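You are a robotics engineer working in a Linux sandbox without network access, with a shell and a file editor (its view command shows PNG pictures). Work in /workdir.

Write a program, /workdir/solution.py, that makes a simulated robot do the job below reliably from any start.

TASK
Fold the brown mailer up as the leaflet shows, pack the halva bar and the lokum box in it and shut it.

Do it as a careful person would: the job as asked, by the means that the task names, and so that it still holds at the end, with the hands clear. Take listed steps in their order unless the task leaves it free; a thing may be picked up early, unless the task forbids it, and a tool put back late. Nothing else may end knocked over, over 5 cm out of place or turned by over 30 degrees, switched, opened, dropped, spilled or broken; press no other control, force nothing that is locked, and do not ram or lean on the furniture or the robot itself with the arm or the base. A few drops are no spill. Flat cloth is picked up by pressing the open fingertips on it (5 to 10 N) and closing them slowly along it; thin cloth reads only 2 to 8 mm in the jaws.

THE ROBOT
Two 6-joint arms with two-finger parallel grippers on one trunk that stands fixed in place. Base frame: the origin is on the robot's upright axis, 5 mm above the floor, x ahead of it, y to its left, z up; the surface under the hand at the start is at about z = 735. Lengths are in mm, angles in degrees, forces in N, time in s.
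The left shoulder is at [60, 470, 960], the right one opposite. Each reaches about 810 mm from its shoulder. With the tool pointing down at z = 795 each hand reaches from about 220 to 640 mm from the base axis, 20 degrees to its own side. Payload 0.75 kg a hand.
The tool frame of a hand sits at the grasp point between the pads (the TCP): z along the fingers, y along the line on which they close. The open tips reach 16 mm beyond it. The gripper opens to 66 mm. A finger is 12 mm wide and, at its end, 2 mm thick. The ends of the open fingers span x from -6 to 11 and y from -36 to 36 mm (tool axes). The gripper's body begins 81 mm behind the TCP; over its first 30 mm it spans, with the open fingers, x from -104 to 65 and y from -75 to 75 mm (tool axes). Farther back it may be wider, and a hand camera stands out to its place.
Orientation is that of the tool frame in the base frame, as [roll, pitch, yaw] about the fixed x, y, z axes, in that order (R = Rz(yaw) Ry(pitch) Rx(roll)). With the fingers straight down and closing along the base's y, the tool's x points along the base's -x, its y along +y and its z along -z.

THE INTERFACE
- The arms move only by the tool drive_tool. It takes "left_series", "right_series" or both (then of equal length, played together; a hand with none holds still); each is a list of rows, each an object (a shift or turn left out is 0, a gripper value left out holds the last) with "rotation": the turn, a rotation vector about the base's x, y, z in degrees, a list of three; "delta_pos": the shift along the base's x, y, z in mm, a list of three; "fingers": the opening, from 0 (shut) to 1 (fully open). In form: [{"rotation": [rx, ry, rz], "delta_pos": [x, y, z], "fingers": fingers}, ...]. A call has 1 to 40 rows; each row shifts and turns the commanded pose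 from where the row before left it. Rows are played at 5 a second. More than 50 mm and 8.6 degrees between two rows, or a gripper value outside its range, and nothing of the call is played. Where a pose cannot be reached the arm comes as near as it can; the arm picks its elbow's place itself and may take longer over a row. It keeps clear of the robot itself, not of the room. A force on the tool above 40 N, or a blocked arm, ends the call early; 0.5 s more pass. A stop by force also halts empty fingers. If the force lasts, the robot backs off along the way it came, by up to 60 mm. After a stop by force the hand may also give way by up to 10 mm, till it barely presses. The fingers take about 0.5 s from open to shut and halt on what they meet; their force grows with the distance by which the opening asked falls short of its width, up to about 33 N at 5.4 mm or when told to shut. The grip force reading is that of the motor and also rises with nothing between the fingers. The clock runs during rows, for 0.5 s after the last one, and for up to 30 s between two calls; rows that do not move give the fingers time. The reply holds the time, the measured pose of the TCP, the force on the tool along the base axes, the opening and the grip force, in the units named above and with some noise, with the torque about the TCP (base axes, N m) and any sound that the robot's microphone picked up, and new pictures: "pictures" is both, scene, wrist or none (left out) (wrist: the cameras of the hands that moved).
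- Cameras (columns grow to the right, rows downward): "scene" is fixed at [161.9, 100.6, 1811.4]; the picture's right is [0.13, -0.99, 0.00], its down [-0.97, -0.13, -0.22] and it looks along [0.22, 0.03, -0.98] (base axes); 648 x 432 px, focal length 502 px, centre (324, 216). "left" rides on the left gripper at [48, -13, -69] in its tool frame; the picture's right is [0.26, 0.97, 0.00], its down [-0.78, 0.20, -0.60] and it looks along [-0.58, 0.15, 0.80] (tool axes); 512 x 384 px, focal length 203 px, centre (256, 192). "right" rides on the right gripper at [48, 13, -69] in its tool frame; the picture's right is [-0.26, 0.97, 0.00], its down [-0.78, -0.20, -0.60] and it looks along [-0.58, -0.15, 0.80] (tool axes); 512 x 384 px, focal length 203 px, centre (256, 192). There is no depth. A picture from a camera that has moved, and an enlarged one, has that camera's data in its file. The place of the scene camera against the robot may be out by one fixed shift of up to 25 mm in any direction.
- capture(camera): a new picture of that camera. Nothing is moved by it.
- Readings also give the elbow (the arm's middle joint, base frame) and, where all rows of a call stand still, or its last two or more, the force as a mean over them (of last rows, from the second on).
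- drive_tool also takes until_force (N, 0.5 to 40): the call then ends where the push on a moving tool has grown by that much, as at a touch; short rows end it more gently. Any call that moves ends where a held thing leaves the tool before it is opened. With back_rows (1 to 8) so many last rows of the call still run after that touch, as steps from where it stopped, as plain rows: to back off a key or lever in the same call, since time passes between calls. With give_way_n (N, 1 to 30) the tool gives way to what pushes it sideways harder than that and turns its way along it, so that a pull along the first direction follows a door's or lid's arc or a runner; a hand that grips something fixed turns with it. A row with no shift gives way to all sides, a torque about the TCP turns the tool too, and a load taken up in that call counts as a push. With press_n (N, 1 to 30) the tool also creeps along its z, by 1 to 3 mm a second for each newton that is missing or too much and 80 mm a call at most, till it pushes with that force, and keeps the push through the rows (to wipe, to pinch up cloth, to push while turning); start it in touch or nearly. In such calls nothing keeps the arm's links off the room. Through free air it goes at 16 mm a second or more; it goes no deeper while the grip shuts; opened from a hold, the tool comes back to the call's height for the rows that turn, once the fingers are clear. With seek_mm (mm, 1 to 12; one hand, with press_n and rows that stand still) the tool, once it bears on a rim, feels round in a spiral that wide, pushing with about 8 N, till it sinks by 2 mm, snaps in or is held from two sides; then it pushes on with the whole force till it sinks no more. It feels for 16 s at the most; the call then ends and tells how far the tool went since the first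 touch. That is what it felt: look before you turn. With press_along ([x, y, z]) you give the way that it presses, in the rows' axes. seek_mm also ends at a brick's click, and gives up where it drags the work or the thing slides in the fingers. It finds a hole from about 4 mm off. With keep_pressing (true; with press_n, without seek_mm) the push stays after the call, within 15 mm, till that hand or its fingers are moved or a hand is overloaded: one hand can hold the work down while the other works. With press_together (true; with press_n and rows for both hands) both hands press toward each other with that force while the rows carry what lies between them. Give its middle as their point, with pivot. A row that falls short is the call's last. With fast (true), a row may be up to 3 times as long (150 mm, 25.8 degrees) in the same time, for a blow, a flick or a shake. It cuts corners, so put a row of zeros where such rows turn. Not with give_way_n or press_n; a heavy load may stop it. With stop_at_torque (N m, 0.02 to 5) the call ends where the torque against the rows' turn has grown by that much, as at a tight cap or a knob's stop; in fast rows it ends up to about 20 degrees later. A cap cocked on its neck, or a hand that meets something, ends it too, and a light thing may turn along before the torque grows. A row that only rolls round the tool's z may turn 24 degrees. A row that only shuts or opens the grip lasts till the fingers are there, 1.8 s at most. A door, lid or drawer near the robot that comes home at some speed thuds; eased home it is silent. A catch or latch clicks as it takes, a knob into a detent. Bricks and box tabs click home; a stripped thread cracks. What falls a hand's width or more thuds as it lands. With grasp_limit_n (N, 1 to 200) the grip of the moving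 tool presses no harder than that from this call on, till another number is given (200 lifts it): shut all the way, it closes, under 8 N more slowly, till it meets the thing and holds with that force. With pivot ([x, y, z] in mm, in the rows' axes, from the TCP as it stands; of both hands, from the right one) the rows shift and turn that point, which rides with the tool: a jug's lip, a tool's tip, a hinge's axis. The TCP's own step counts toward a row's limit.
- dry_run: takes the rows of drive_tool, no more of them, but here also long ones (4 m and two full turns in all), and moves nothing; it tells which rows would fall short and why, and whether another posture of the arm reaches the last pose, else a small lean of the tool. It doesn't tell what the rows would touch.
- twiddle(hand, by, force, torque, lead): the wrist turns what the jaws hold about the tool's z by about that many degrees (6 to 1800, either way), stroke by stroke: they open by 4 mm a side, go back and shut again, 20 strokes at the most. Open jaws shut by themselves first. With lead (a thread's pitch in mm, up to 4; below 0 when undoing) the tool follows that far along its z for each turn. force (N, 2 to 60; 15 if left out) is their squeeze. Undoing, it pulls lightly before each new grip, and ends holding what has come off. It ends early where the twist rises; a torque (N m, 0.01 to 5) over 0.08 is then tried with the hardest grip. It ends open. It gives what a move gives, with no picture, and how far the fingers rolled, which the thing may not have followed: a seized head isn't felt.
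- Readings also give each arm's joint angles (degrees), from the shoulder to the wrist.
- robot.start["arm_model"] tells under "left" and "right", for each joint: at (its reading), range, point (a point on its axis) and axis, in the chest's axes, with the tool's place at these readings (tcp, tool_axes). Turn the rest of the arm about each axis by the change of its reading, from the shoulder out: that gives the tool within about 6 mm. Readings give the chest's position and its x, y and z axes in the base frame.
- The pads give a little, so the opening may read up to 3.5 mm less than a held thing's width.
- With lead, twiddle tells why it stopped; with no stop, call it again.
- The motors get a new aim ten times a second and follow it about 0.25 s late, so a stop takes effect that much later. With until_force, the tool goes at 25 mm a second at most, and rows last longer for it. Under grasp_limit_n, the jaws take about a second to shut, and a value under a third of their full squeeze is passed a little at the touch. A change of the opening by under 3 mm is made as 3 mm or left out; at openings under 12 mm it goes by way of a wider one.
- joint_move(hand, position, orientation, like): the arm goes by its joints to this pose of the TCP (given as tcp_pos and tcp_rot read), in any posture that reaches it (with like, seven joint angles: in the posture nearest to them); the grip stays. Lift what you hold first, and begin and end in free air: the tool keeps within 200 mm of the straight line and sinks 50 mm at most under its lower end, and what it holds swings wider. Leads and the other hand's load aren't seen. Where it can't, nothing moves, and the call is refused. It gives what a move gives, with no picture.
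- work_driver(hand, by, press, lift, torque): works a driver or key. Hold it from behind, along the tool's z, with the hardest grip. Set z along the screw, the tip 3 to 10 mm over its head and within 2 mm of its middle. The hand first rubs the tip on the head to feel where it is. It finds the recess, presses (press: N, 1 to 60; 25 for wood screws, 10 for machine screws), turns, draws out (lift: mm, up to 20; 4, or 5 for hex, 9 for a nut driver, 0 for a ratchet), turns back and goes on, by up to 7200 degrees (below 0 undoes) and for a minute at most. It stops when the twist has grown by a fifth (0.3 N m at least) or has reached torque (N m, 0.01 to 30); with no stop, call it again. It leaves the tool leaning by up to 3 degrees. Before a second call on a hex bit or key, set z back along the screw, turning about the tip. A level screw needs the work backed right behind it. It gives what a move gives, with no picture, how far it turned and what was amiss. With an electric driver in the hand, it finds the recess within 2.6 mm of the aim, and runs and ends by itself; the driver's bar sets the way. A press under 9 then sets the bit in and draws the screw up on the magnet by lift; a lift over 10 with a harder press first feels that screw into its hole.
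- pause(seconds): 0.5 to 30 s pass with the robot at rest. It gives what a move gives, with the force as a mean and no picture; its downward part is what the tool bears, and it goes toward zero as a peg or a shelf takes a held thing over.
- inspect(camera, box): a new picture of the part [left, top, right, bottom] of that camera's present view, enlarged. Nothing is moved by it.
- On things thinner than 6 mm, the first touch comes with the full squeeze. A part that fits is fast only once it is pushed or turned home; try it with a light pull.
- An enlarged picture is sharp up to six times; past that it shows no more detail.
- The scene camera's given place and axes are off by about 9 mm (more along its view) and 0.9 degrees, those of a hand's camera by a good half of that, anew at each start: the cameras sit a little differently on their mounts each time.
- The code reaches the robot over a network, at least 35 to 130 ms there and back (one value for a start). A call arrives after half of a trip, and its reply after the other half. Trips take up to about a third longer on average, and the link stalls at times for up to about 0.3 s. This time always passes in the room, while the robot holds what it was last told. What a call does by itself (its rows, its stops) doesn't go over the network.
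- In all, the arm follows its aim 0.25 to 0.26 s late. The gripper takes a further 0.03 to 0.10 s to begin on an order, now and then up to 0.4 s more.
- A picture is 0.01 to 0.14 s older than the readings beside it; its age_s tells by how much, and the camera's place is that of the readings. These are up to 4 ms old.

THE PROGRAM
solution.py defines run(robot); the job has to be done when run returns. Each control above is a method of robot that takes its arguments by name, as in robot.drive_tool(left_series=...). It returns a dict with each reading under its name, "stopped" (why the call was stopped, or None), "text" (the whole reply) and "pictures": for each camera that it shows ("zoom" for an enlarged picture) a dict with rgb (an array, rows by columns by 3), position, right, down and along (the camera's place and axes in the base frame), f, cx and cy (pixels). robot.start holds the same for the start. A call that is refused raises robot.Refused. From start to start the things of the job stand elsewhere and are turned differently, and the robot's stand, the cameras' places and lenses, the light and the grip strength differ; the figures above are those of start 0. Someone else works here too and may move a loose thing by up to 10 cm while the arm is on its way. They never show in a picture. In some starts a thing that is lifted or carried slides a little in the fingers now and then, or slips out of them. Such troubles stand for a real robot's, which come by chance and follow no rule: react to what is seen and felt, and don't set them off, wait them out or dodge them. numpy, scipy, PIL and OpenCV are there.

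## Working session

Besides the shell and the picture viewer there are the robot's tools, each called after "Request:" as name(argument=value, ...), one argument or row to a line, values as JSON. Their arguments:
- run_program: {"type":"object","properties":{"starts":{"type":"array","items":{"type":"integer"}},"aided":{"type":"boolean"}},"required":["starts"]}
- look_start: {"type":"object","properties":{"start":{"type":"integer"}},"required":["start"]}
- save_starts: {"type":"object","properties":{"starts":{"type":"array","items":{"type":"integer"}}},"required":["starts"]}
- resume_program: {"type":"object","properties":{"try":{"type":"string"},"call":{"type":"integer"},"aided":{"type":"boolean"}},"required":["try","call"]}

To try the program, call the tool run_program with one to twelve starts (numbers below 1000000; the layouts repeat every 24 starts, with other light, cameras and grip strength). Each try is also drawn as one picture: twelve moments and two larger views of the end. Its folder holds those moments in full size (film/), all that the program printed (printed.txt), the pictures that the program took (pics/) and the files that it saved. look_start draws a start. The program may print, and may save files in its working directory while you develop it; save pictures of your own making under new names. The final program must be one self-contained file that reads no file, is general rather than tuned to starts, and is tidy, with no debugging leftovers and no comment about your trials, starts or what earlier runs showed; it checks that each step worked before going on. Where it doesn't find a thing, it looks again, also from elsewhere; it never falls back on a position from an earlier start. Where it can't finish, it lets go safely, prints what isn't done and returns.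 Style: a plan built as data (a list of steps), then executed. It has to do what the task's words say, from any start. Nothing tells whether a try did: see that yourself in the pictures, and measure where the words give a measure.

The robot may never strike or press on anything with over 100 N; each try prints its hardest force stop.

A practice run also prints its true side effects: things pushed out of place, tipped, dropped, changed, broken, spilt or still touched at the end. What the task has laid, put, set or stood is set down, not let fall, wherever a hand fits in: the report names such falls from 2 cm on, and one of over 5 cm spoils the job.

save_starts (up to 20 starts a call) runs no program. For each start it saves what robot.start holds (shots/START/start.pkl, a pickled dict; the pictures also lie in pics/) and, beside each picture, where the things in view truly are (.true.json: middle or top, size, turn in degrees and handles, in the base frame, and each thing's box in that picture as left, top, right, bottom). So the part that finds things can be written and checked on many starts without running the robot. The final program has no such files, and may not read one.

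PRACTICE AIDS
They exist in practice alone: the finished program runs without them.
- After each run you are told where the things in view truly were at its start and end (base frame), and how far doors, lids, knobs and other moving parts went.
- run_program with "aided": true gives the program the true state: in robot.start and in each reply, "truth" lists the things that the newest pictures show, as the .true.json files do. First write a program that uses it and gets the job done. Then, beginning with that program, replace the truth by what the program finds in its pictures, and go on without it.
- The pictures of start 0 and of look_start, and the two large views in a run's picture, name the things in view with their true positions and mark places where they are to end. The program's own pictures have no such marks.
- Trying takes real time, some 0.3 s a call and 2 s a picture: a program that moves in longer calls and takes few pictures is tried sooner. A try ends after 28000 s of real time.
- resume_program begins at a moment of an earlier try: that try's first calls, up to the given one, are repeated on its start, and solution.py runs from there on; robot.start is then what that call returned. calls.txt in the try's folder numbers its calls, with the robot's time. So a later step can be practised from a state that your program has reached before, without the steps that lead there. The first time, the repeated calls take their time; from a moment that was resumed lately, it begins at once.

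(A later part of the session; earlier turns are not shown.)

```bash
cd /workdir && ls && wc -l src/*.py exp/x.py exp/hooks.py tools/*.py
```

```text
exp
pics
runs
shots
solution.py
src
start0
tools
view
  191 src/arms.py
   98 src/job.py
   96 src/kin.py
  108 src/model.py
   12 src/plan.py
  282 src/see.py
  216 exp/x.py
   71 exp/hooks.py
   16 tools/an1.py
   24 tools/an2.py
   32 tools/an3.py
   14 tools/build.py
   58 tools/cal1.py
   24 tools/cal2.py
   13 tools/cal3.py
   42 tools/cal4.py
   12 tools/col.py
   14 tools/common.py
   24 tools/fake.py
   21 tools/fric.py
   16 tools/g1.py
   16 tools/g2.py
   14 tools/g3.py
   17 tools/g4.py
   45 tools/geo.py
   10 tools/lay.py
    7 tools/lay2.py
   15 tools/mont.py
   17 tools/rect.py
   21 tools/sag.py
    8 tools/sag2.py
   19 tools/sag3.py
    8 tools/sag4.py
   20 tools/stiff.py
   27 tools/stiff2.py
   24 tools/stiff3.py
   16 tools/stiff4.py
   13 tools/top.py
 1681 total
```

```bash
cd /workdir && cat src/kin.py src/model.py
```

```text
"""Fold the brown mailer as the leaflet shows, pack the halva bar and the lokum box in it and shut it."""

import re

import cv2
import numpy as np
from scipy.ndimage import map_coordinates
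from scipy.optimize import least_squares
from scipy.spatial.transform import Rotation

# ---------------------------------------------------------------- geometry and kinematics

SIDE = {'left': -1.0, 'right': 1.0}
OTHER = {'left': 'right', 'right': 'left'}
UP = np.array([0.0, 0.0, 1.0])
UPPER_ARM, FOREARM, HAND = np.array([60.0, 0.0, 300.0]), 300.0, 200.0
TIP = np.array([3.0, 0.0, 16.0])
OPEN = 66.0
STIFFNESS = 1000 * np.array([82.0, 250.0, 240.0, 45.0, 80.0, 20.0])  # N mm per radian


def ry(a):
    c, s = np.cos(a), np.sin(a)
    return np.array([[c, 0, s], [0, 1, 0], [-s, 0, c]])


def rz(a):
    c, s = np.cos(a), np.sin(a)
    return np.array([[c, -s, 0], [s, c, 0], [0, 0, 1]])


def turn(vector):
    return cv2.Rodrigues(np.asarray(vector, float))[0]


def heading(degrees):
    return np.array([np.cos(np.radians(degrees)), np.sin(np.radians(degrees)), 0.0])


def azimuth(vector):
    return np.degrees(np.arctan2(vector[1], vector[0]))


def wrap(degrees, about=0.0, period=360.0):
    return (degrees - about + period / 2) % period - period / 2 + about


def shoulder(side):
    return np.array([60.0, -470.0 * SIDE[side], 960.0])


def forward(side, q):
    """TCP and tool axes at the six joint angles q (radians)."""
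    s = SIDE[side]
    upper = rz(s * q[0]) @ ry(q[1])
    fore = upper @ ry(q[2])
    R = fore @ rz(s * q[3]) @ ry(q[4]) @ rz(s * q[5])
    return shoulder(side) + upper @ UPPER_ARM + fore[:, 2] * FOREARM + R[:, 2] * HAND, R


def inverse(side, tcp, R, like):
    """Joint angles for a tool pose, in the wrist posture nearest to `like`."""
    s, upper, crook = SIDE[side], np.linalg.norm(UPPER_ARM), np.arctan2(UPPER_ARM[0], UPPER_ARM[2])
    w = tcp - R[:, 2] * HAND - shoulder(side)
    swing = np.arctan2(w[1], w[0])
    bend = np.arccos(np.clip((w @ w - upper ** 2 - FOREARM ** 2) / (2 * upper * FOREARM), -1, 1))
    lean = (np.arctan2(np.hypot(w[0], w[1]), w[2])
            - np.arctan2(FOREARM * np.sin(bend), upper + FOREARM * np.cos(bend)))
    M = (rz(swing) @ ry(lean + bend)).T @ R
    a, b, c = np.arctan2(M[1, 2], M[0, 2]), np.arccos(np.clip(M[2, 2], -1, 1)), np.arctan2(M[2, 1], -M[2, 0])
    q = np.array([s * swing, lean - crook, bend + crook, s * a, b, s * c])
    flipped = np.r_[q[:3], q[3] - np.copysign(np.pi, q[3]), -b, q[5] - np.copysign(np.pi, q[5])]
    return min(q, flipped, key=lambda angles: np.abs(angles - like).sum())


def joint_loads(side, q, point, force):
    """The joint torques (N mm) with which the hand exerts this force at this point."""
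    s = SIDE[side]
    upper = rz(s * q[0]) @ ry(q[1])
    fore = upper @ ry(q[2])
    hand = fore @ rz(s * q[3]) @ ry(q[4])
    elbow = shoulder(side) + upper @ UPPER_ARM
    axes = np.array([s * UP, upper[:, 1], upper[:, 1], s * fore[:, 2], hand[:, 1], s * hand[:, 2]])
    pivots = np.array([shoulder(side)] * 2 + [elbow] + [elbow + fore[:, 2] * FOREARM] * 3)
    return (axes * np.cross(point - pivots, force)).sum(1)


def sag(q):
    """How far the arm's own weight takes the joints past their commands."""
    return np.radians([0.0, 0.6 + 0.9 * np.sin(q[1]), 0.45, 0.0, 0.0, 0.0])


def stretch(side, pose):
    """How far the wrist is from the shoulder; the arm is straight at 606."""
    tcp, R = tool_frame(pose)
    return np.linalg.norm(tcp - R[:, 2] * HAND - shoulder(side))

# ---------------------------------------------------------------- the mailer
# Mailer frame: origin in the middle of the floor panel, x to the right, y toward the lid, z up.

CARD = 3.0


def mailer_panels():
    """Name -> (parent, point on the hinge, direction away from the parent, outline), all lying flat."""
    def both(half):
        return half + [(-x, y) for x, y in reversed(half)]

    corner = [(60 + 22 * np.cos(a), 267.5 + 22 * np.sin(a)) for a in np.radians([0, 22.5, 45, 67.5, 90])]
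    panels = {
        'floor': (None, (0, 0), (0, 1), both([(98.2, -59), (98.2, 59)])),
        'front': ('floor', (0, -59), (0, -1), both([(11, -120), (95, -120), (95, -59)])
                  + [(-8, -112), (0, -109), (8, -112)]),
        'back': ('floor', (0, 59), (0, 1), both([(95, 59), (95, 120)])),
        'lid': ('back', (0, 120), (0, 1), both([(87, 120), (87, 234.5)])),
        'flap': ('lid', (0, 234.5), (0, 1), both([(82, 234.5)] + corner)),
    }
    ear = [(95, 62.3), (146, 62.3), (149.5, 66), (149.5, 102), (126, 116.3), (95, 118.3)]
    wing = [(87, 122.5), (95, 124), (107, 129.5), (119, 141), (130, 155), (139, 171), (139, 209.5), (87, 228)]
    for side, s in SIDE.items():
        for name, parent, hinge, outline in (
                ('front ear', 'front', 95, [(x, -y) for x, y in reversed(ear)]),
                ('back ear', 'back', 95, ear),
                ('wing', 'lid', 87, wing),
                ('outer', 'floor', 98.2, [(98.2, -60.4), (159.2, -60.4), (159.2, 60.4), (98.2, 60.4)]),
                ('top', side + ' outer', 159.2, [(159.2, -60.4), (166.2, -56), (166.2, 56), (159.2, 60.4)]),
                ('inner', side + ' top', 166.2, [(166.2, -56), (224, -53), (224, 53), (166.2, 56)])):
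            panels[f'{side} {name}'] = (parent, (s * hinge, 0), (s, 0), [(s * x, y) for x, y in outline][::int(s)])
    return panels


PANELS = mailer_panels()


def panel_frames(angles):
    """Name -> (R, t), which take a panel's flat points to where they are at these fold angles."""
    frames = {}
    for name, (parent, point, away, _) in PANELS.items():
        R, t = frames.get(parent, (np.eye(3), np.zeros(3)))
        point = np.array([*point, 0.0])
        fold = turn(np.radians(angles.get(name, 0.0)) * np.array([away[1], -away[0], 0.0]))
        frames[name] = R @ fold, t + R @ (point - fold @ point)
    return frames


class Mailer:
    """Where the mailer lies (x, y, z of its floor's middle, azimuth of its x axis) and how far it is folded."""

    def __init__(self, place, angles=None):
        self.place = np.array(place, float)
        self.angles = dict(angles or {})

    def __getitem__(self, name):
        return self.angles.get(name, 0.0)

    def to_base(self, points):
        return np.asarray(points, float) @ rz(np.radians(self.place[3])).T + self.place[:3]

    def from_base(self, points):
        return (np.asarray(points, float) - self.place[:3]) @ rz(np.radians(self.place[3]))

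    def frames(self):
        """Rotations and shifts of all panels, from lying flat to the base frame."""
        R, t = map(np.array, zip(*panel_frames(self.angles).values()))
        return rz(np.radians(self.place[3])) @ R, self.to_base(t)

    def pose(self, point, lean=0.0, toward=0.0, camera=-90.0, gap=0.0, finger=0.0, force=(0, 0, 0)):
        """A hand pose that is given in the mailer's frame."""
        yaw = self.place[3]
        return hand_pose(self.to_base(point), lean, toward + yaw, camera + yaw, gap, finger,
                         rz(np.radians(yaw)) @ force)


class Section:
    """The upright plane across a level hinge, with coordinates (outward from the hinge, up).

    `camera` (+1 or -1) puts the hand's camera to the left or right of the outward direction. The plane lies
    `along` the hinge from its middle, and the hand leans that way by `tilt`.
    """

    def __init__(self, mailer, name, camera, along=0.0, tilt=0.0):
        _, point, away, _ = PANELS[name]
        self.mailer, self.camera = mailer, camera
        self.axes = np.array([[*away, 0.0], UP])
        hinge = np.abs(np.cross(*self.axes))
        self.origin, self.tilt = np.array([*point, 0.0]) + along * hinge, tilt * hinge

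    def pose(self, point, lean=0.0, gap=0.0, finger=0.0, force=(0, 0)):
        """The hand leans outward by `lean`; finger +1 is the outer one."""
        lean = lean * self.axes[0] + self.tilt
        return self.mailer.pose(self.origin + point @ self.axes, np.linalg.norm(lean), azimuth(lean),
                                azimuth(self.axes[0]) + 90 * self.camera, gap, finger * self.camera, force @ self.axes)

    def of(self, point):
        return (self.mailer.from_base(point) - self.origin) @ self.axes.T


def polar(radius, degrees):
    return radius * heading(degrees)[:2]


def crease(length, degrees):
    """The moment (N mm) that it takes to fold a fresh crease of this length that far."""
    return 0.036 * length * (0.35 * degrees + 0.65 * np.clip(degrees, -18, 18))
```

```bash
cd /workdir && cat src/arms.py src/see.py
```

```text
# ---------------------------------------------------------------- the arms

class Trouble(Exception):
    """A step did not go as planned."""


def hand_pose(point, lean=0.0, toward=0.0, camera=180.0, gap=0.0, finger=0.0, force=(0, 0, 0)):
    """A fingertip at `point`, the hand leaning from upright toward an azimuth, its camera on another.

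    `finger` picks the tip that is meant: +1 or -1 along the tool's y, 0 for the middle between the two.
    `force` is what that tip is to exert; the soft joints are commanded that much farther.
    """
    return np.r_[point, lean * heading(toward)[:2], camera, gap, finger, force]


def shifted(pose, by=(0, 0, 0), gap=None, force=(0, 0, 0)):
    return np.r_[pose[:3] + by, pose[3:6], pose[6] if gap is None else gap, pose[7], force]


def leaning(lean):
    return turn(np.radians([-lean[1], lean[0], 0.0]))


def tool_frame(pose):
    R = leaning(pose[3:5]) @ rz(np.radians(pose[5])) @ np.diag([1.0, -1.0, -1.0])
    return pose[:3] - R @ (TIP + [0, pose[7] * pose[6] / 2, 0]), R


def shift_and_turn(before, after):
    return after[0] - before[0], np.degrees(Rotation.from_matrix(after[1] @ before[1].T).as_rotvec())


def within_roll(side, pose):
    """The same pose with its camera azimuth counted inside the wrist's range."""
    pose = pose.copy()
    pose[5] = wrap(pose[5], azimuth(pose[:3] - shoulder(side)) + 180)
    return pose


def between(starts, paths, step):
    """Evenly spaced poses along the hands' paths, which pass their corners together."""
    poses = {side: [within_roll(side, starts[side])] for side in paths}
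    for k in range(max(map(len, paths.values()))):
        goals = {side: within_roll(side, path[min(k, len(path) - 1)]) for side, path in paths.items()}
        legs = [goals[side] - poses[side][-1] for side in paths]
        count = 1 + int(max(max(np.linalg.norm(leg[:3]) / step, np.linalg.norm(leg[3:6]) / 6.5,
                                abs(leg[6]) / 23, np.linalg.norm(leg[8:]) / 4) for leg in legs))
        for side in paths:
            poses[side] += list(np.linspace(poses[side][-1], goals[side], count + 1)[1:])
    for row in poses.values():
        if step > 12:
            row[-1:-1] = [row[-2] + k * (row[-1] - row[-2]) for k in (0.5, 0.78, 0.93)]
    return poses


class Arms:
    """Moves the hands to true poses; the joints' zero errors are allowed for once they are known."""

    def __init__(self, robot):
        self.robot = robot
        self.reading = robot.start
        self.zero = {side: np.zeros(6) for side in SIDE}
        self.aim = {side: self.where(side) for side in SIDE}
        self.command = {side: self.joints(side) for side in SIDE}
        self.lag = {side: np.zeros(6) for side in SIDE}
        self.sense = {side: np.zeros(6) for side in SIDE}
        self.clamped = {}

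    def joints(self, side, reading=None):
        return np.radians(np.delete((reading or self.reading)[side + '_joint angles'], 2))

    def read(self, side, reading=None):
        reading = reading or self.reading
        return (np.array(reading[side + '_tcp_pos']),
                Rotation.from_euler('xyz', reading[side + '_tcp_rot'], degrees=True).as_matrix())

    def tool(self, side, reading=None):
        """The true TCP and tool axes."""
        q, (tcp, R) = self.joints(side, reading), self.read(side, reading)
        (p0, R0), (p1, R1) = forward(side, q), forward(side, q + self.zero[side])
        return tcp + p1 - p0, R1 @ R0.T @ R

    def where(self, side, finger=0.0):
        tcp, R = self.tool(side)
        gap = self.reading[side + '_width']
        lean = np.degrees(np.arccos(np.clip(-R[2, 2], -1, 1))) * heading(azimuth(-R[:, 2]))[:2]
        tip = tcp + R @ (TIP + [0, finger * gap / 2, 0])
        return within_roll(side, np.r_[tip, lean, azimuth(leaning(lean).T @ R[:, 0]), gap, finger, 0, 0, 0])

    def tip(self, side):
        return self.where(side, self.aim[side][7])[:3]

    def force(self, side):
        return np.array(self.reading[side + '_ft_force'])

    def commands(self, side, poses):
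        """The joint commands that bring the hand to these poses, against their forces and the joints' friction."""
        q, found = inverse(side, *tool_frame(poses[0]), like=self.joints(side)), []
        for pose in poses:
            before, q = q, inverse(side, *tool_frame(pose), like=q)
            self.sense[side] = np.clip(self.sense[side] + np.degrees(q - before) / 0.25, -1, 1)
            found.append(q - self.zero[side] - sag(q) + self.lag[side] * self.sense[side]
                         + joint_loads(side, q, pose[:3], pose[8:]) / STIFFNESS)
        return np.array(found)

    def measure_lag(self):
        """Rock all joints to and fro to learn how far friction keeps each behind its command."""
        swing, reached = np.radians(2.5), {side: [] for side in SIDE}
        for way in (-1, 1, -1, 1):
            self.play({side: [np.r_[self.command[side] + way * swing * k / 5, OPEN] for k in range(1, 6)]
                       for side in SIDE})
            for side in SIDE:
                self.sense[side] = np.full(6, way)
                reached[side].append(self.joints(side))
        for side in SIDE:
            self.lag[side] = np.clip(0.48 * (swing - np.abs(np.diff(reached[side], axis=0)).mean(0)), 0, 0.02)

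    def move(self, paths, step=35.0, start='free', **options):
        """Lead the hands through their poses.

        'free' starts from where an unloaded hand is. 'onward' goes on from the last command, whatever the hand bears.
        """
        paths = {side: np.atleast_2d(path) for side, path in paths.items()}
        starts = {side: self.aim[side] if start == 'onward'
                  else shifted(self.where(side, path[0][7]), gap=self.aim[side][6]) for side, path in paths.items()}
        rows = {}
        for side, poses in between(starts, paths, step).items():
            commands = self.commands(side, poses)
            if start == 'free':
                self.command[side] = commands[0]
            rows[side] = [np.r_[q, self.clamped.get(side, pose[6])] for q, pose in zip(commands[1:], poses[1:])]
            self.aim[side] = poses[-1]
        self.play(rows, **options)

    def play(self, rows, **options):
        """Play rows of six joint commands and a jaw opening."""
        done, count = 0, max(map(len, rows.values()))
        while done < count:
            series, owners = {side: [] for side in rows}, []
            while done < count and len(owners) < 36:
                steps = {side: shift_and_turn(forward(side, self.command[side]), forward(side, rows[side][done]))
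                         for side in rows}
                parts = 1 + int(max(max(np.linalg.norm(shift) / 49, np.linalg.norm(rotation) / 8.5)
                                    for shift, rotation in steps.values()))
                for side, (shift, rotation) in steps.items():
                    series[side] += parts * [{'delta_pos': (shift / parts).tolist(),
                                              'rotation': (rotation / parts).tolist(),
                                              'fingers': float(np.clip(rows[side][done][6] / OPEN, 0, 1))}]
                    self.command[side] = rows[side][done][:6]
                done += 1
                owners += parts * [done]
            self.reading = self.robot.drive_tool(**{side + '_series': series[side] for side in rows}, **options)
            stop = self.reading['stopped'] or ''
            if stop or 'out of reach' in self.reading['text']:
                for side in rows:
                    self.command[side] = self.joints(side)
                brushed = re.search(r'row (\d+) \((\w+) hand\): the held thing left', stop)
                if brushed and brushed[2] not in self.clamped:
                    done = owners[min(int(brushed[1]), len(owners)) - 1]
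                    continue
                for side in rows:
                    self.aim[side] = self.where(side, self.aim[side][7])
                raise Trouble(stop or 'an arm could not reach its pose')

    def settle(self, paths, within=2.5, **options):
        """Move through free air, stopping just short of the end to take out what the joints have left over."""
        ends, early = {}, {}
        for side, (*path, end) in paths.items():
            back = within_roll(side, path[-1]) - within_roll(side, end)
            ends[side], early[side] = end, [*path, end + back * min(1, 14 / np.linalg.norm(back[:3]))]
        self.move(early, **options)
        for _ in range(3):
            self.move(ends, step=6)
            ends = {side: end for side, end in ends.items() if np.linalg.norm(self.tip(side) - end[:3]) > within}
            if not ends:
                break

    def clamp(self, side, force, opening=0.0):
        """Close the jaws toward an opening with this force and keep them so; tells the gap that is left."""
        self.clamped[side] = opening
        self.play({side: [np.r_[self.command[side], opening]] * 3}, grasp_limit_n=force)
        return self.reading[side + '_width']

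    def release(self, side, gap):
        self.clamped.pop(side, None)
        self.play({side: [np.r_[self.command[side], gap]] * 2})
        tcp, R = tool_frame(self.aim[side])
        self.aim[side] = np.r_[tcp + R @ (TIP + [0, self.aim[side][7] * gap / 2, 0]), self.aim[side][3:6], gap,
                               self.aim[side][7:]]


# ---------------------------------------------------------------- pictures
# Colours are (log red/green, log green/blue), counted from the colour of the table.

CARD_COLOUR = np.array([0.16, 0.24])
SWEETS = {'halva bar': ((110, 45, 18), (-0.31, 0.49)), 'lokum box': ((100, 48, 19), (0.45, -0.16))}


class View:
    """A picture with its camera: `axes` holds the picture's right, down and along as columns."""

    def __init__(self, name, picture, reading):
        self.name, self.reading = name, reading
        self.rgb = np.asarray(picture['rgb'])
        self.focal, self.centre = picture['f'], np.array([picture['cx'], picture['cy']]) - 0.5
        self.position = np.array(picture['position'], float)
        self.axes = np.column_stack([picture['right'], picture['down'], picture['along']])
        self.size = np.array(self.rgb.shape[1::-1])
        log = np.log(cv2.GaussianBlur(self.rgb.astype(np.float32), (0, 0), 0.7) + 2)
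        self.colour, self.light = log[..., :2] - log[..., 1:], np.exp(log[..., 1])

    def balance(self, white):
        self.colour = self.colour - white[:2].astype(np.float32)
        self.light = self.light / np.float32(white[2])

    def project(self, points):
        d = (points - self.position) @ self.axes
        return self.focal * d[..., :2] / np.maximum(d[..., 2:], 1.0) + self.centre

    def onto(self, pixels, height):
        """The points at this height that lie behind these pixels."""
        rays = np.c_[(pixels - self.centre) / self.focal, np.ones(len(pixels))] @ self.axes.T
        return self.position + rays * (height - self.position[2]) / rays[:, 2:]

    def shows(self, pixels, margin=2):
        return ((pixels >= margin) & (pixels < self.size - 1 - margin)).all(-1)

    def brown(self):
        """About 1 on card and 0 on the table."""
        return np.clip((self.colour / CARD_COLOUR).min(-1), -0.2, 1.1).astype(np.float32)


def sample(image, pixels):
    return map_coordinates(image, [pixels[..., 1], pixels[..., 0]], order=1)


def table_white(views, height):
    """Colour and brightness of the table, which is the brightest large thing in front of the robot."""
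    grid = np.stack(np.meshgrid(np.arange(240, 570, 5), np.arange(-480, 480, 5), [height]), -1).reshape(-1, 3)
    seen = []
    for view in views:
        pixels = view.project(grid)
        columns, rows = pixels[view.shows(pixels)].astype(int).T
        seen.append(np.c_[view.colour[rows, columns], view.light[rows, columns]])
    seen = np.concatenate(seen)
    seen = seen[seen[:, 2] < 245]
    return np.median(seen[seen[:, 2] >= np.percentile(seen[:, 2], 75)], axis=0)


def find_steps(image, pixels, normals, reach, usable=None):
    """Along each normal, the place where the image falls most within `reach` pixels, and that fall."""
    along = np.arange(-reach - 4, reach + 4.1, 0.5)
    line = pixels[:, None] + along[None, :, None] * normals[:, None]
    kernel = np.linspace(4, -4, 17) * np.exp(-np.linspace(4, -4, 17) ** 2 / 6)
    fall = np.lib.stride_tricks.sliding_window_view(sample(image, line), 17, 1) @ kernel / kernel[:8].sum()
    if usable is not None:
        fine = sample(usable, line) > 0.9
        fall *= fine[:, :-16] & fine[:, 14:-2] & fine[:, 16:]
    k, best = np.arange(len(pixels)), fall[:, 1:-1].argmax(1) + 1
    before, top, after = fall[k, best - 1], fall[k, best], fall[k, best + 1]
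    shift = along[best + 8] + 0.25 * np.clip((after - before) / np.maximum(2 * top - before - after, 1e-6), -1, 1)
    return pixels + shift[:, None] * normals, top * (top >= np.maximum(before, after))


def picture_normals(view, points, tangents, outward):
    """Pixels of edge points, and the edges' unit normals in the picture on the side of `outward`."""
    pixels = view.project(points)
    normals = (view.project(points + 0.1 * tangents) - pixels)[:, ::-1] * [1, -1]
    normals /= np.linalg.norm(normals, axis=1, keepdims=True) + 1e-9
    return pixels, normals * np.sign(((view.project(points + 0.1 * outward) - pixels) * normals).sum(1))[:, None]


def blank_outline():
    """Points on the outline of the flat blank, with their outward normals."""
    outlines = [np.array(panel[3], np.float32) for panel in PANELS.values()]
    found = []
    for outline in outlines:
        for a, b in zip(outline, np.roll(outline, -1, 0)):
            length = np.linalg.norm(b - a)
            normal, count = np.array([b[1] - a[1], a[0] - b[0]]) / length, max(1, int(length / 4))
            for point in a + (b - a) * (np.arange(count)[:, None] + 0.5) / count:
                if all(cv2.pointPolygonTest(other, (point + d * normal).tolist(), False) < 0
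                       for other in outlines for d in (1, 6)):
                    found.append([*point, 0, *normal, 0])
    found = np.array(found)
    tabs = (np.abs(found[:, 0]) > 223) & (np.abs(np.abs(found[:, 1]) - 31) < 13)
    return found[~tabs, :3], found[~tabs, 3:]


def finger_outline():
    """Points, tangents and outward directions on the outline that the open fingers show to their camera."""
    found = []
    for s in (-1, 1):
        for corner, tangent, outward, lengths in (
                ((8.48, s * 34.52, 15.64), (0.21, s * 0.42, -1), (1, 0, 0), np.arange(3, 36, 3)),
                ((-1.46, s * 33, 15.64), (-0.33, s * 0.09, -1), (-1, 0, 0), np.arange(3, 36, 3)),
                ((3.5, s * 33, 15.64), (1, 0, 0), (0, 0, 1), (-2.5, -1, 0, 1, 2.5))):
            found += [np.r_[np.add(corner, np.multiply(tangent, d)), tangent, outward] for d in lengths]
    return np.hsplit(np.array(found), 3)


BLANK, FINGERS = blank_outline(), finger_outline()


def find_blank(view, height):
    """The flat blank's rough place in a picture from above, and the share of its shape that matches."""
    cell, low = 4.0, np.array([-160.0, -660.0])
    grid = np.stack(np.meshgrid(low[0] + cell * np.arange(270), low[1] + cell * np.arange(330), [height],
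                                indexing='ij'), -1)[:, :, 0]
    evidence = sample(np.clip(2 * view.brown() - 1, -1, 1) * (view.light > 0.33), view.project(grid))
    best = (-np.inf, None)
    for yaw in range(-180, 180, 3):
        shape = np.zeros((161, 161), np.uint8)
        for *_, outline in PANELS.values():
            corners = np.array(outline) @ rz(np.radians(yaw))[:2, :2].T / cell + 80
            cv2.fillPoly(shape, [np.round(corners[:, ::-1] * 16).astype(np.int32)], 1, shift=4)
        shape = 2 * shape.astype(np.float32) - cv2.dilate(shape, np.ones((11, 11), np.uint8))
        _, score, _, at = cv2.minMaxLoc(cv2.matchTemplate(evidence, shape / np.abs(shape).sum(), cv2.TM_CCORR))
        if score > best[0]:
            best = score, Mailer([*(low + cell * (np.array(at[::-1]) + 80)), height, yaw])
    return best[::-1]


def blank_edges(view, mailer, reach):
    """Points of the flat blank's outline, where the picture shows them, and the outline's normals there."""
    points, outward = BLANK
    R = rz(np.radians(mailer.place[3]))
    facing = ((mailer.from_base(view.position) - points) * outward).sum(1) > 0
    points = points + np.where(facing, -CARD / 2, CARD / 2)[:, None] * UP
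    pixels, normals = picture_normals(view, mailer.to_base(points), np.cross(UP, outward) @ R.T, outward @ R.T)
    found, fall = find_steps(view.brown(), pixels, normals, reach, (view.light > 0.28).astype(np.float32))
    return points[fall > 0.45], found[fall > 0.45], normals[fall > 0.45]


def find_sweet(view, name, table):
    """(x, y, azimuth of the long side) of a sweet that lies at this height, or None if it isn't seen whole."""
    size, colour = map(np.array, SWEETS[name])
    share = view.colour @ colour / (colour @ colour)
    stray = np.abs(view.colour @ [colour[1], -colour[0]]) / (colour @ colour)
    mask = ((share > 0.45) & (stray < 0.55 * share) & (view.light > 0.13)).astype(np.uint8)
    mask = cv2.morphologyEx(mask, cv2.MORPH_CLOSE, np.ones((5, 5), np.uint8))
    corners = np.array([(x, y, z) for x in (-0.5, 0.5) for y in (-0.5, 0.5) for z in (0, 1)]) * size
    for contour in sorted(cv2.findContours(mask, cv2.RETR_EXTERNAL, cv2.CHAIN_APPROX_NONE)[0],
                          key=cv2.contourArea, reverse=True)[:6]:
        if cv2.contourArea(contour) < 60:
            break
        hull = cv2.convexHull(contour)[:, 0].astype(float)
        (x, y), (a, b), yaw = cv2.minAreaRect(view.onto(hull, table + size[2])[:, :2].astype(np.float32))
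        if not (150 < x < 750 and abs(y) < 750 and 0.5 < a * b / size[0] / size[1] < 2.5):
            continue
        ways = np.array([heading(angle)[:2] for angle in range(0, 360, 10)]).T
        scale = (np.array([x, y, table]) - view.position) @ view.axes[:, 2] / view.focal

        def misfit(place):
            drawn = view.project(corners @ rz(np.radians(place[2])).T + [place[0], place[1], table])
            return ((drawn @ ways).max(0) - (hull @ ways).max(0) - 0.5) * scale

        fit = least_squares(misfit, [x, y, yaw + (90 if b > a else 0)], loss='soft_l1')
        if np.sqrt(np.mean(fit.fun ** 2)) < 2.5 + scale:
            return fit.x
    return None


class Eyes:
    """Takes pictures and knows, once calibrated, where the cameras truly are."""

    def __init__(self, robot, arms):
        self.robot, self.arms = robot, arms
        scene = View('scene', robot.capture(camera='scene')['pictures']['scene'], None)
        self.scene, self.given = scene, (scene.position, scene.axes)
        self.error = {name: np.zeros(6) for name in ('scene', *SIDE)}
        self.white = {}

    def mount(self, side):
        """A hand camera's place and axes in the tool frame."""
        s, error = SIDE[side], self.error[side]
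        axes = Rotation.from_euler('xyz', [-36.7, 0, 90 + 14.8 * s], degrees=True).as_matrix()
        return np.array([48, 12.6 * s, -68.5]) + error[:3], turn(np.radians(error[3:])) @ axes

    def locate(self, view):
        if view.name == 'scene':
            error = self.error['scene']
            view.position, view.axes = self.given[0] + error[:3], turn(np.radians(error[3:])) @ self.given[1]
        else:
            (tcp, R), (position, axes) = self.arms.tool(view.name, view.reading), self.mount(view.name)
            view.position, view.axes = tcp + R @ position, R @ axes
        return view

    def take(self, name, about=None, radius=300.0):
        """A new picture; for the scene camera, `about` a point enlarges the part around it."""
        if about is None:
            picture = self.robot.capture(camera=name)['pictures'][name]
        else:
            whole = self.locate(self.scene)
            half = min(whole.focal * radius / np.linalg.norm(about - whole.position) / whole.size[1], 0.5) * whole.size
            middle = np.clip(whole.project(about), half, whole.size - half)
            box = np.r_[middle - half, middle + half].astype(int).tolist()
            picture = self.robot.inspect(camera=name, box=box)['pictures']['zoom']
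        view = self.locate(View(name, picture, self.arms.reading))
        if name in self.white:
            view.balance(self.white[name])
        return view

    def find_fingers(self, side, views):
        """Place a hand camera against its own open fingers, which stay dark in all its pictures."""
        dark = -np.log(np.percentile([view.light for view in views], 75, axis=0))
        view = views[0]

        def drawn(error):
            self.error[side] = error
            view.position, view.axes = self.mount(side)
            return picture_normals(view, *FINGERS)

        def contrast(error):
            pixels, normals = drawn(error)
            return np.sum((sample(dark, pixels - 6 * normals) - sample(dark, pixels + 6 * normals))
                          * view.shows(pixels, 7))

        span = np.arange(-15, 16, 3.0)
        error = max((np.array([x, y, z, 0, 0, 0]) for x in span for y in span for z in span), key=contrast)
        for reach in (8, 4, 3):
            pixels, normals = drawn(error)
            found, fall = find_steps(-np.exp(-dark), pixels, normals, reach)
            use = (fall > 0.15) & view.shows(pixels, reach + 4)
            error = least_squares(lambda e: np.r_[((drawn(e)[0] - found) * normals).sum(1)[use], e[3:] / 0.5],
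                                  error, loss='soft_l1').x
        drawn(error)
        return FINGERS[0][use], found[use], normals[use]

    def calibrate(self, views, mailer):
        """Fit the joints' zeros, the cameras' places and the flat blank's place to pictures of the blank."""
        fingers = {side: self.find_fingers(side, [view for view in views if view.name == side]) for side in SIDE}
        lens = next(view for view in views if view.name != 'scene')
        edges = [self.match_blank(self.locate(view), mailer) for view in views]
        spread = np.r_[[2, 0.6, 0.6, 4, 2, 3] * 2, [8, 8, 8, 0.4, 0.4, 0.4] * 2, [15, 15, 15, 0.8, 0.8, 0.8]]

        def misfit(x):
            self.arms.zero = dict(zip(SIDE, np.radians(x[:12]).reshape(2, 6)))
            self.error = dict(zip((*SIDE, 'scene'), x[12:30].reshape(3, 6)))
            mailer.place = x[30:]
            parts = [x[:30] / spread]
            for side, (points, found, normals) in fingers.items():
                lens.position, lens.axes = self.mount(side)
                parts.append(((lens.project(points) - found) * normals).sum(1) * 2)
            for view, (points, found, normals) in zip(views, edges):
                parts.append(((self.locate(view).project(mailer.to_base(points)) - found) * normals).sum(1) / 3)
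            return parts

        x = np.r_[np.degrees(np.r_[self.arms.zero['left'], self.arms.zero['right']]),
                  self.error['left'], self.error['right'], self.error['scene'], mailer.place]
        for reach, softness in ((10, 3.0), (5, 1.0), (4, 1.0)):
            x = least_squares(lambda x: np.concatenate(misfit(x)), x, loss='cauchy', f_scale=softness,
                              x_scale=np.r_[spread, 10, 10, 10, 1], max_nfev=25).x
            left = [3 * np.median(np.abs(part)) if len(part) > 30 else np.inf for part in misfit(x)[3:]]
            edges = [blank_edges(self.locate(view), mailer, reach) for view in views]
        return np.array(left)

    @staticmethod
    def match_blank(view, mailer):
        """The blank's edges in a picture whose camera is only roughly known."""
        position, axes, x = view.position, view.axes, np.zeros(6)
        for reach in (40, 30, 20, 12, 6):
            points, found, normals = blank_edges(view, mailer, reach)

            def misfit(x):
                view.position, view.axes = position + 30 * x[:3], turn(0.1 * x[3:]) @ axes
                return np.r_[((view.project(mailer.to_base(points)) - found) * normals).sum(1), x * reach / 2]

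            x = least_squares(misfit, x, loss='cauchy', f_scale=reach / 5, max_nfev=15).x
            misfit(x)
        return blank_edges(view, mailer, 4)
```

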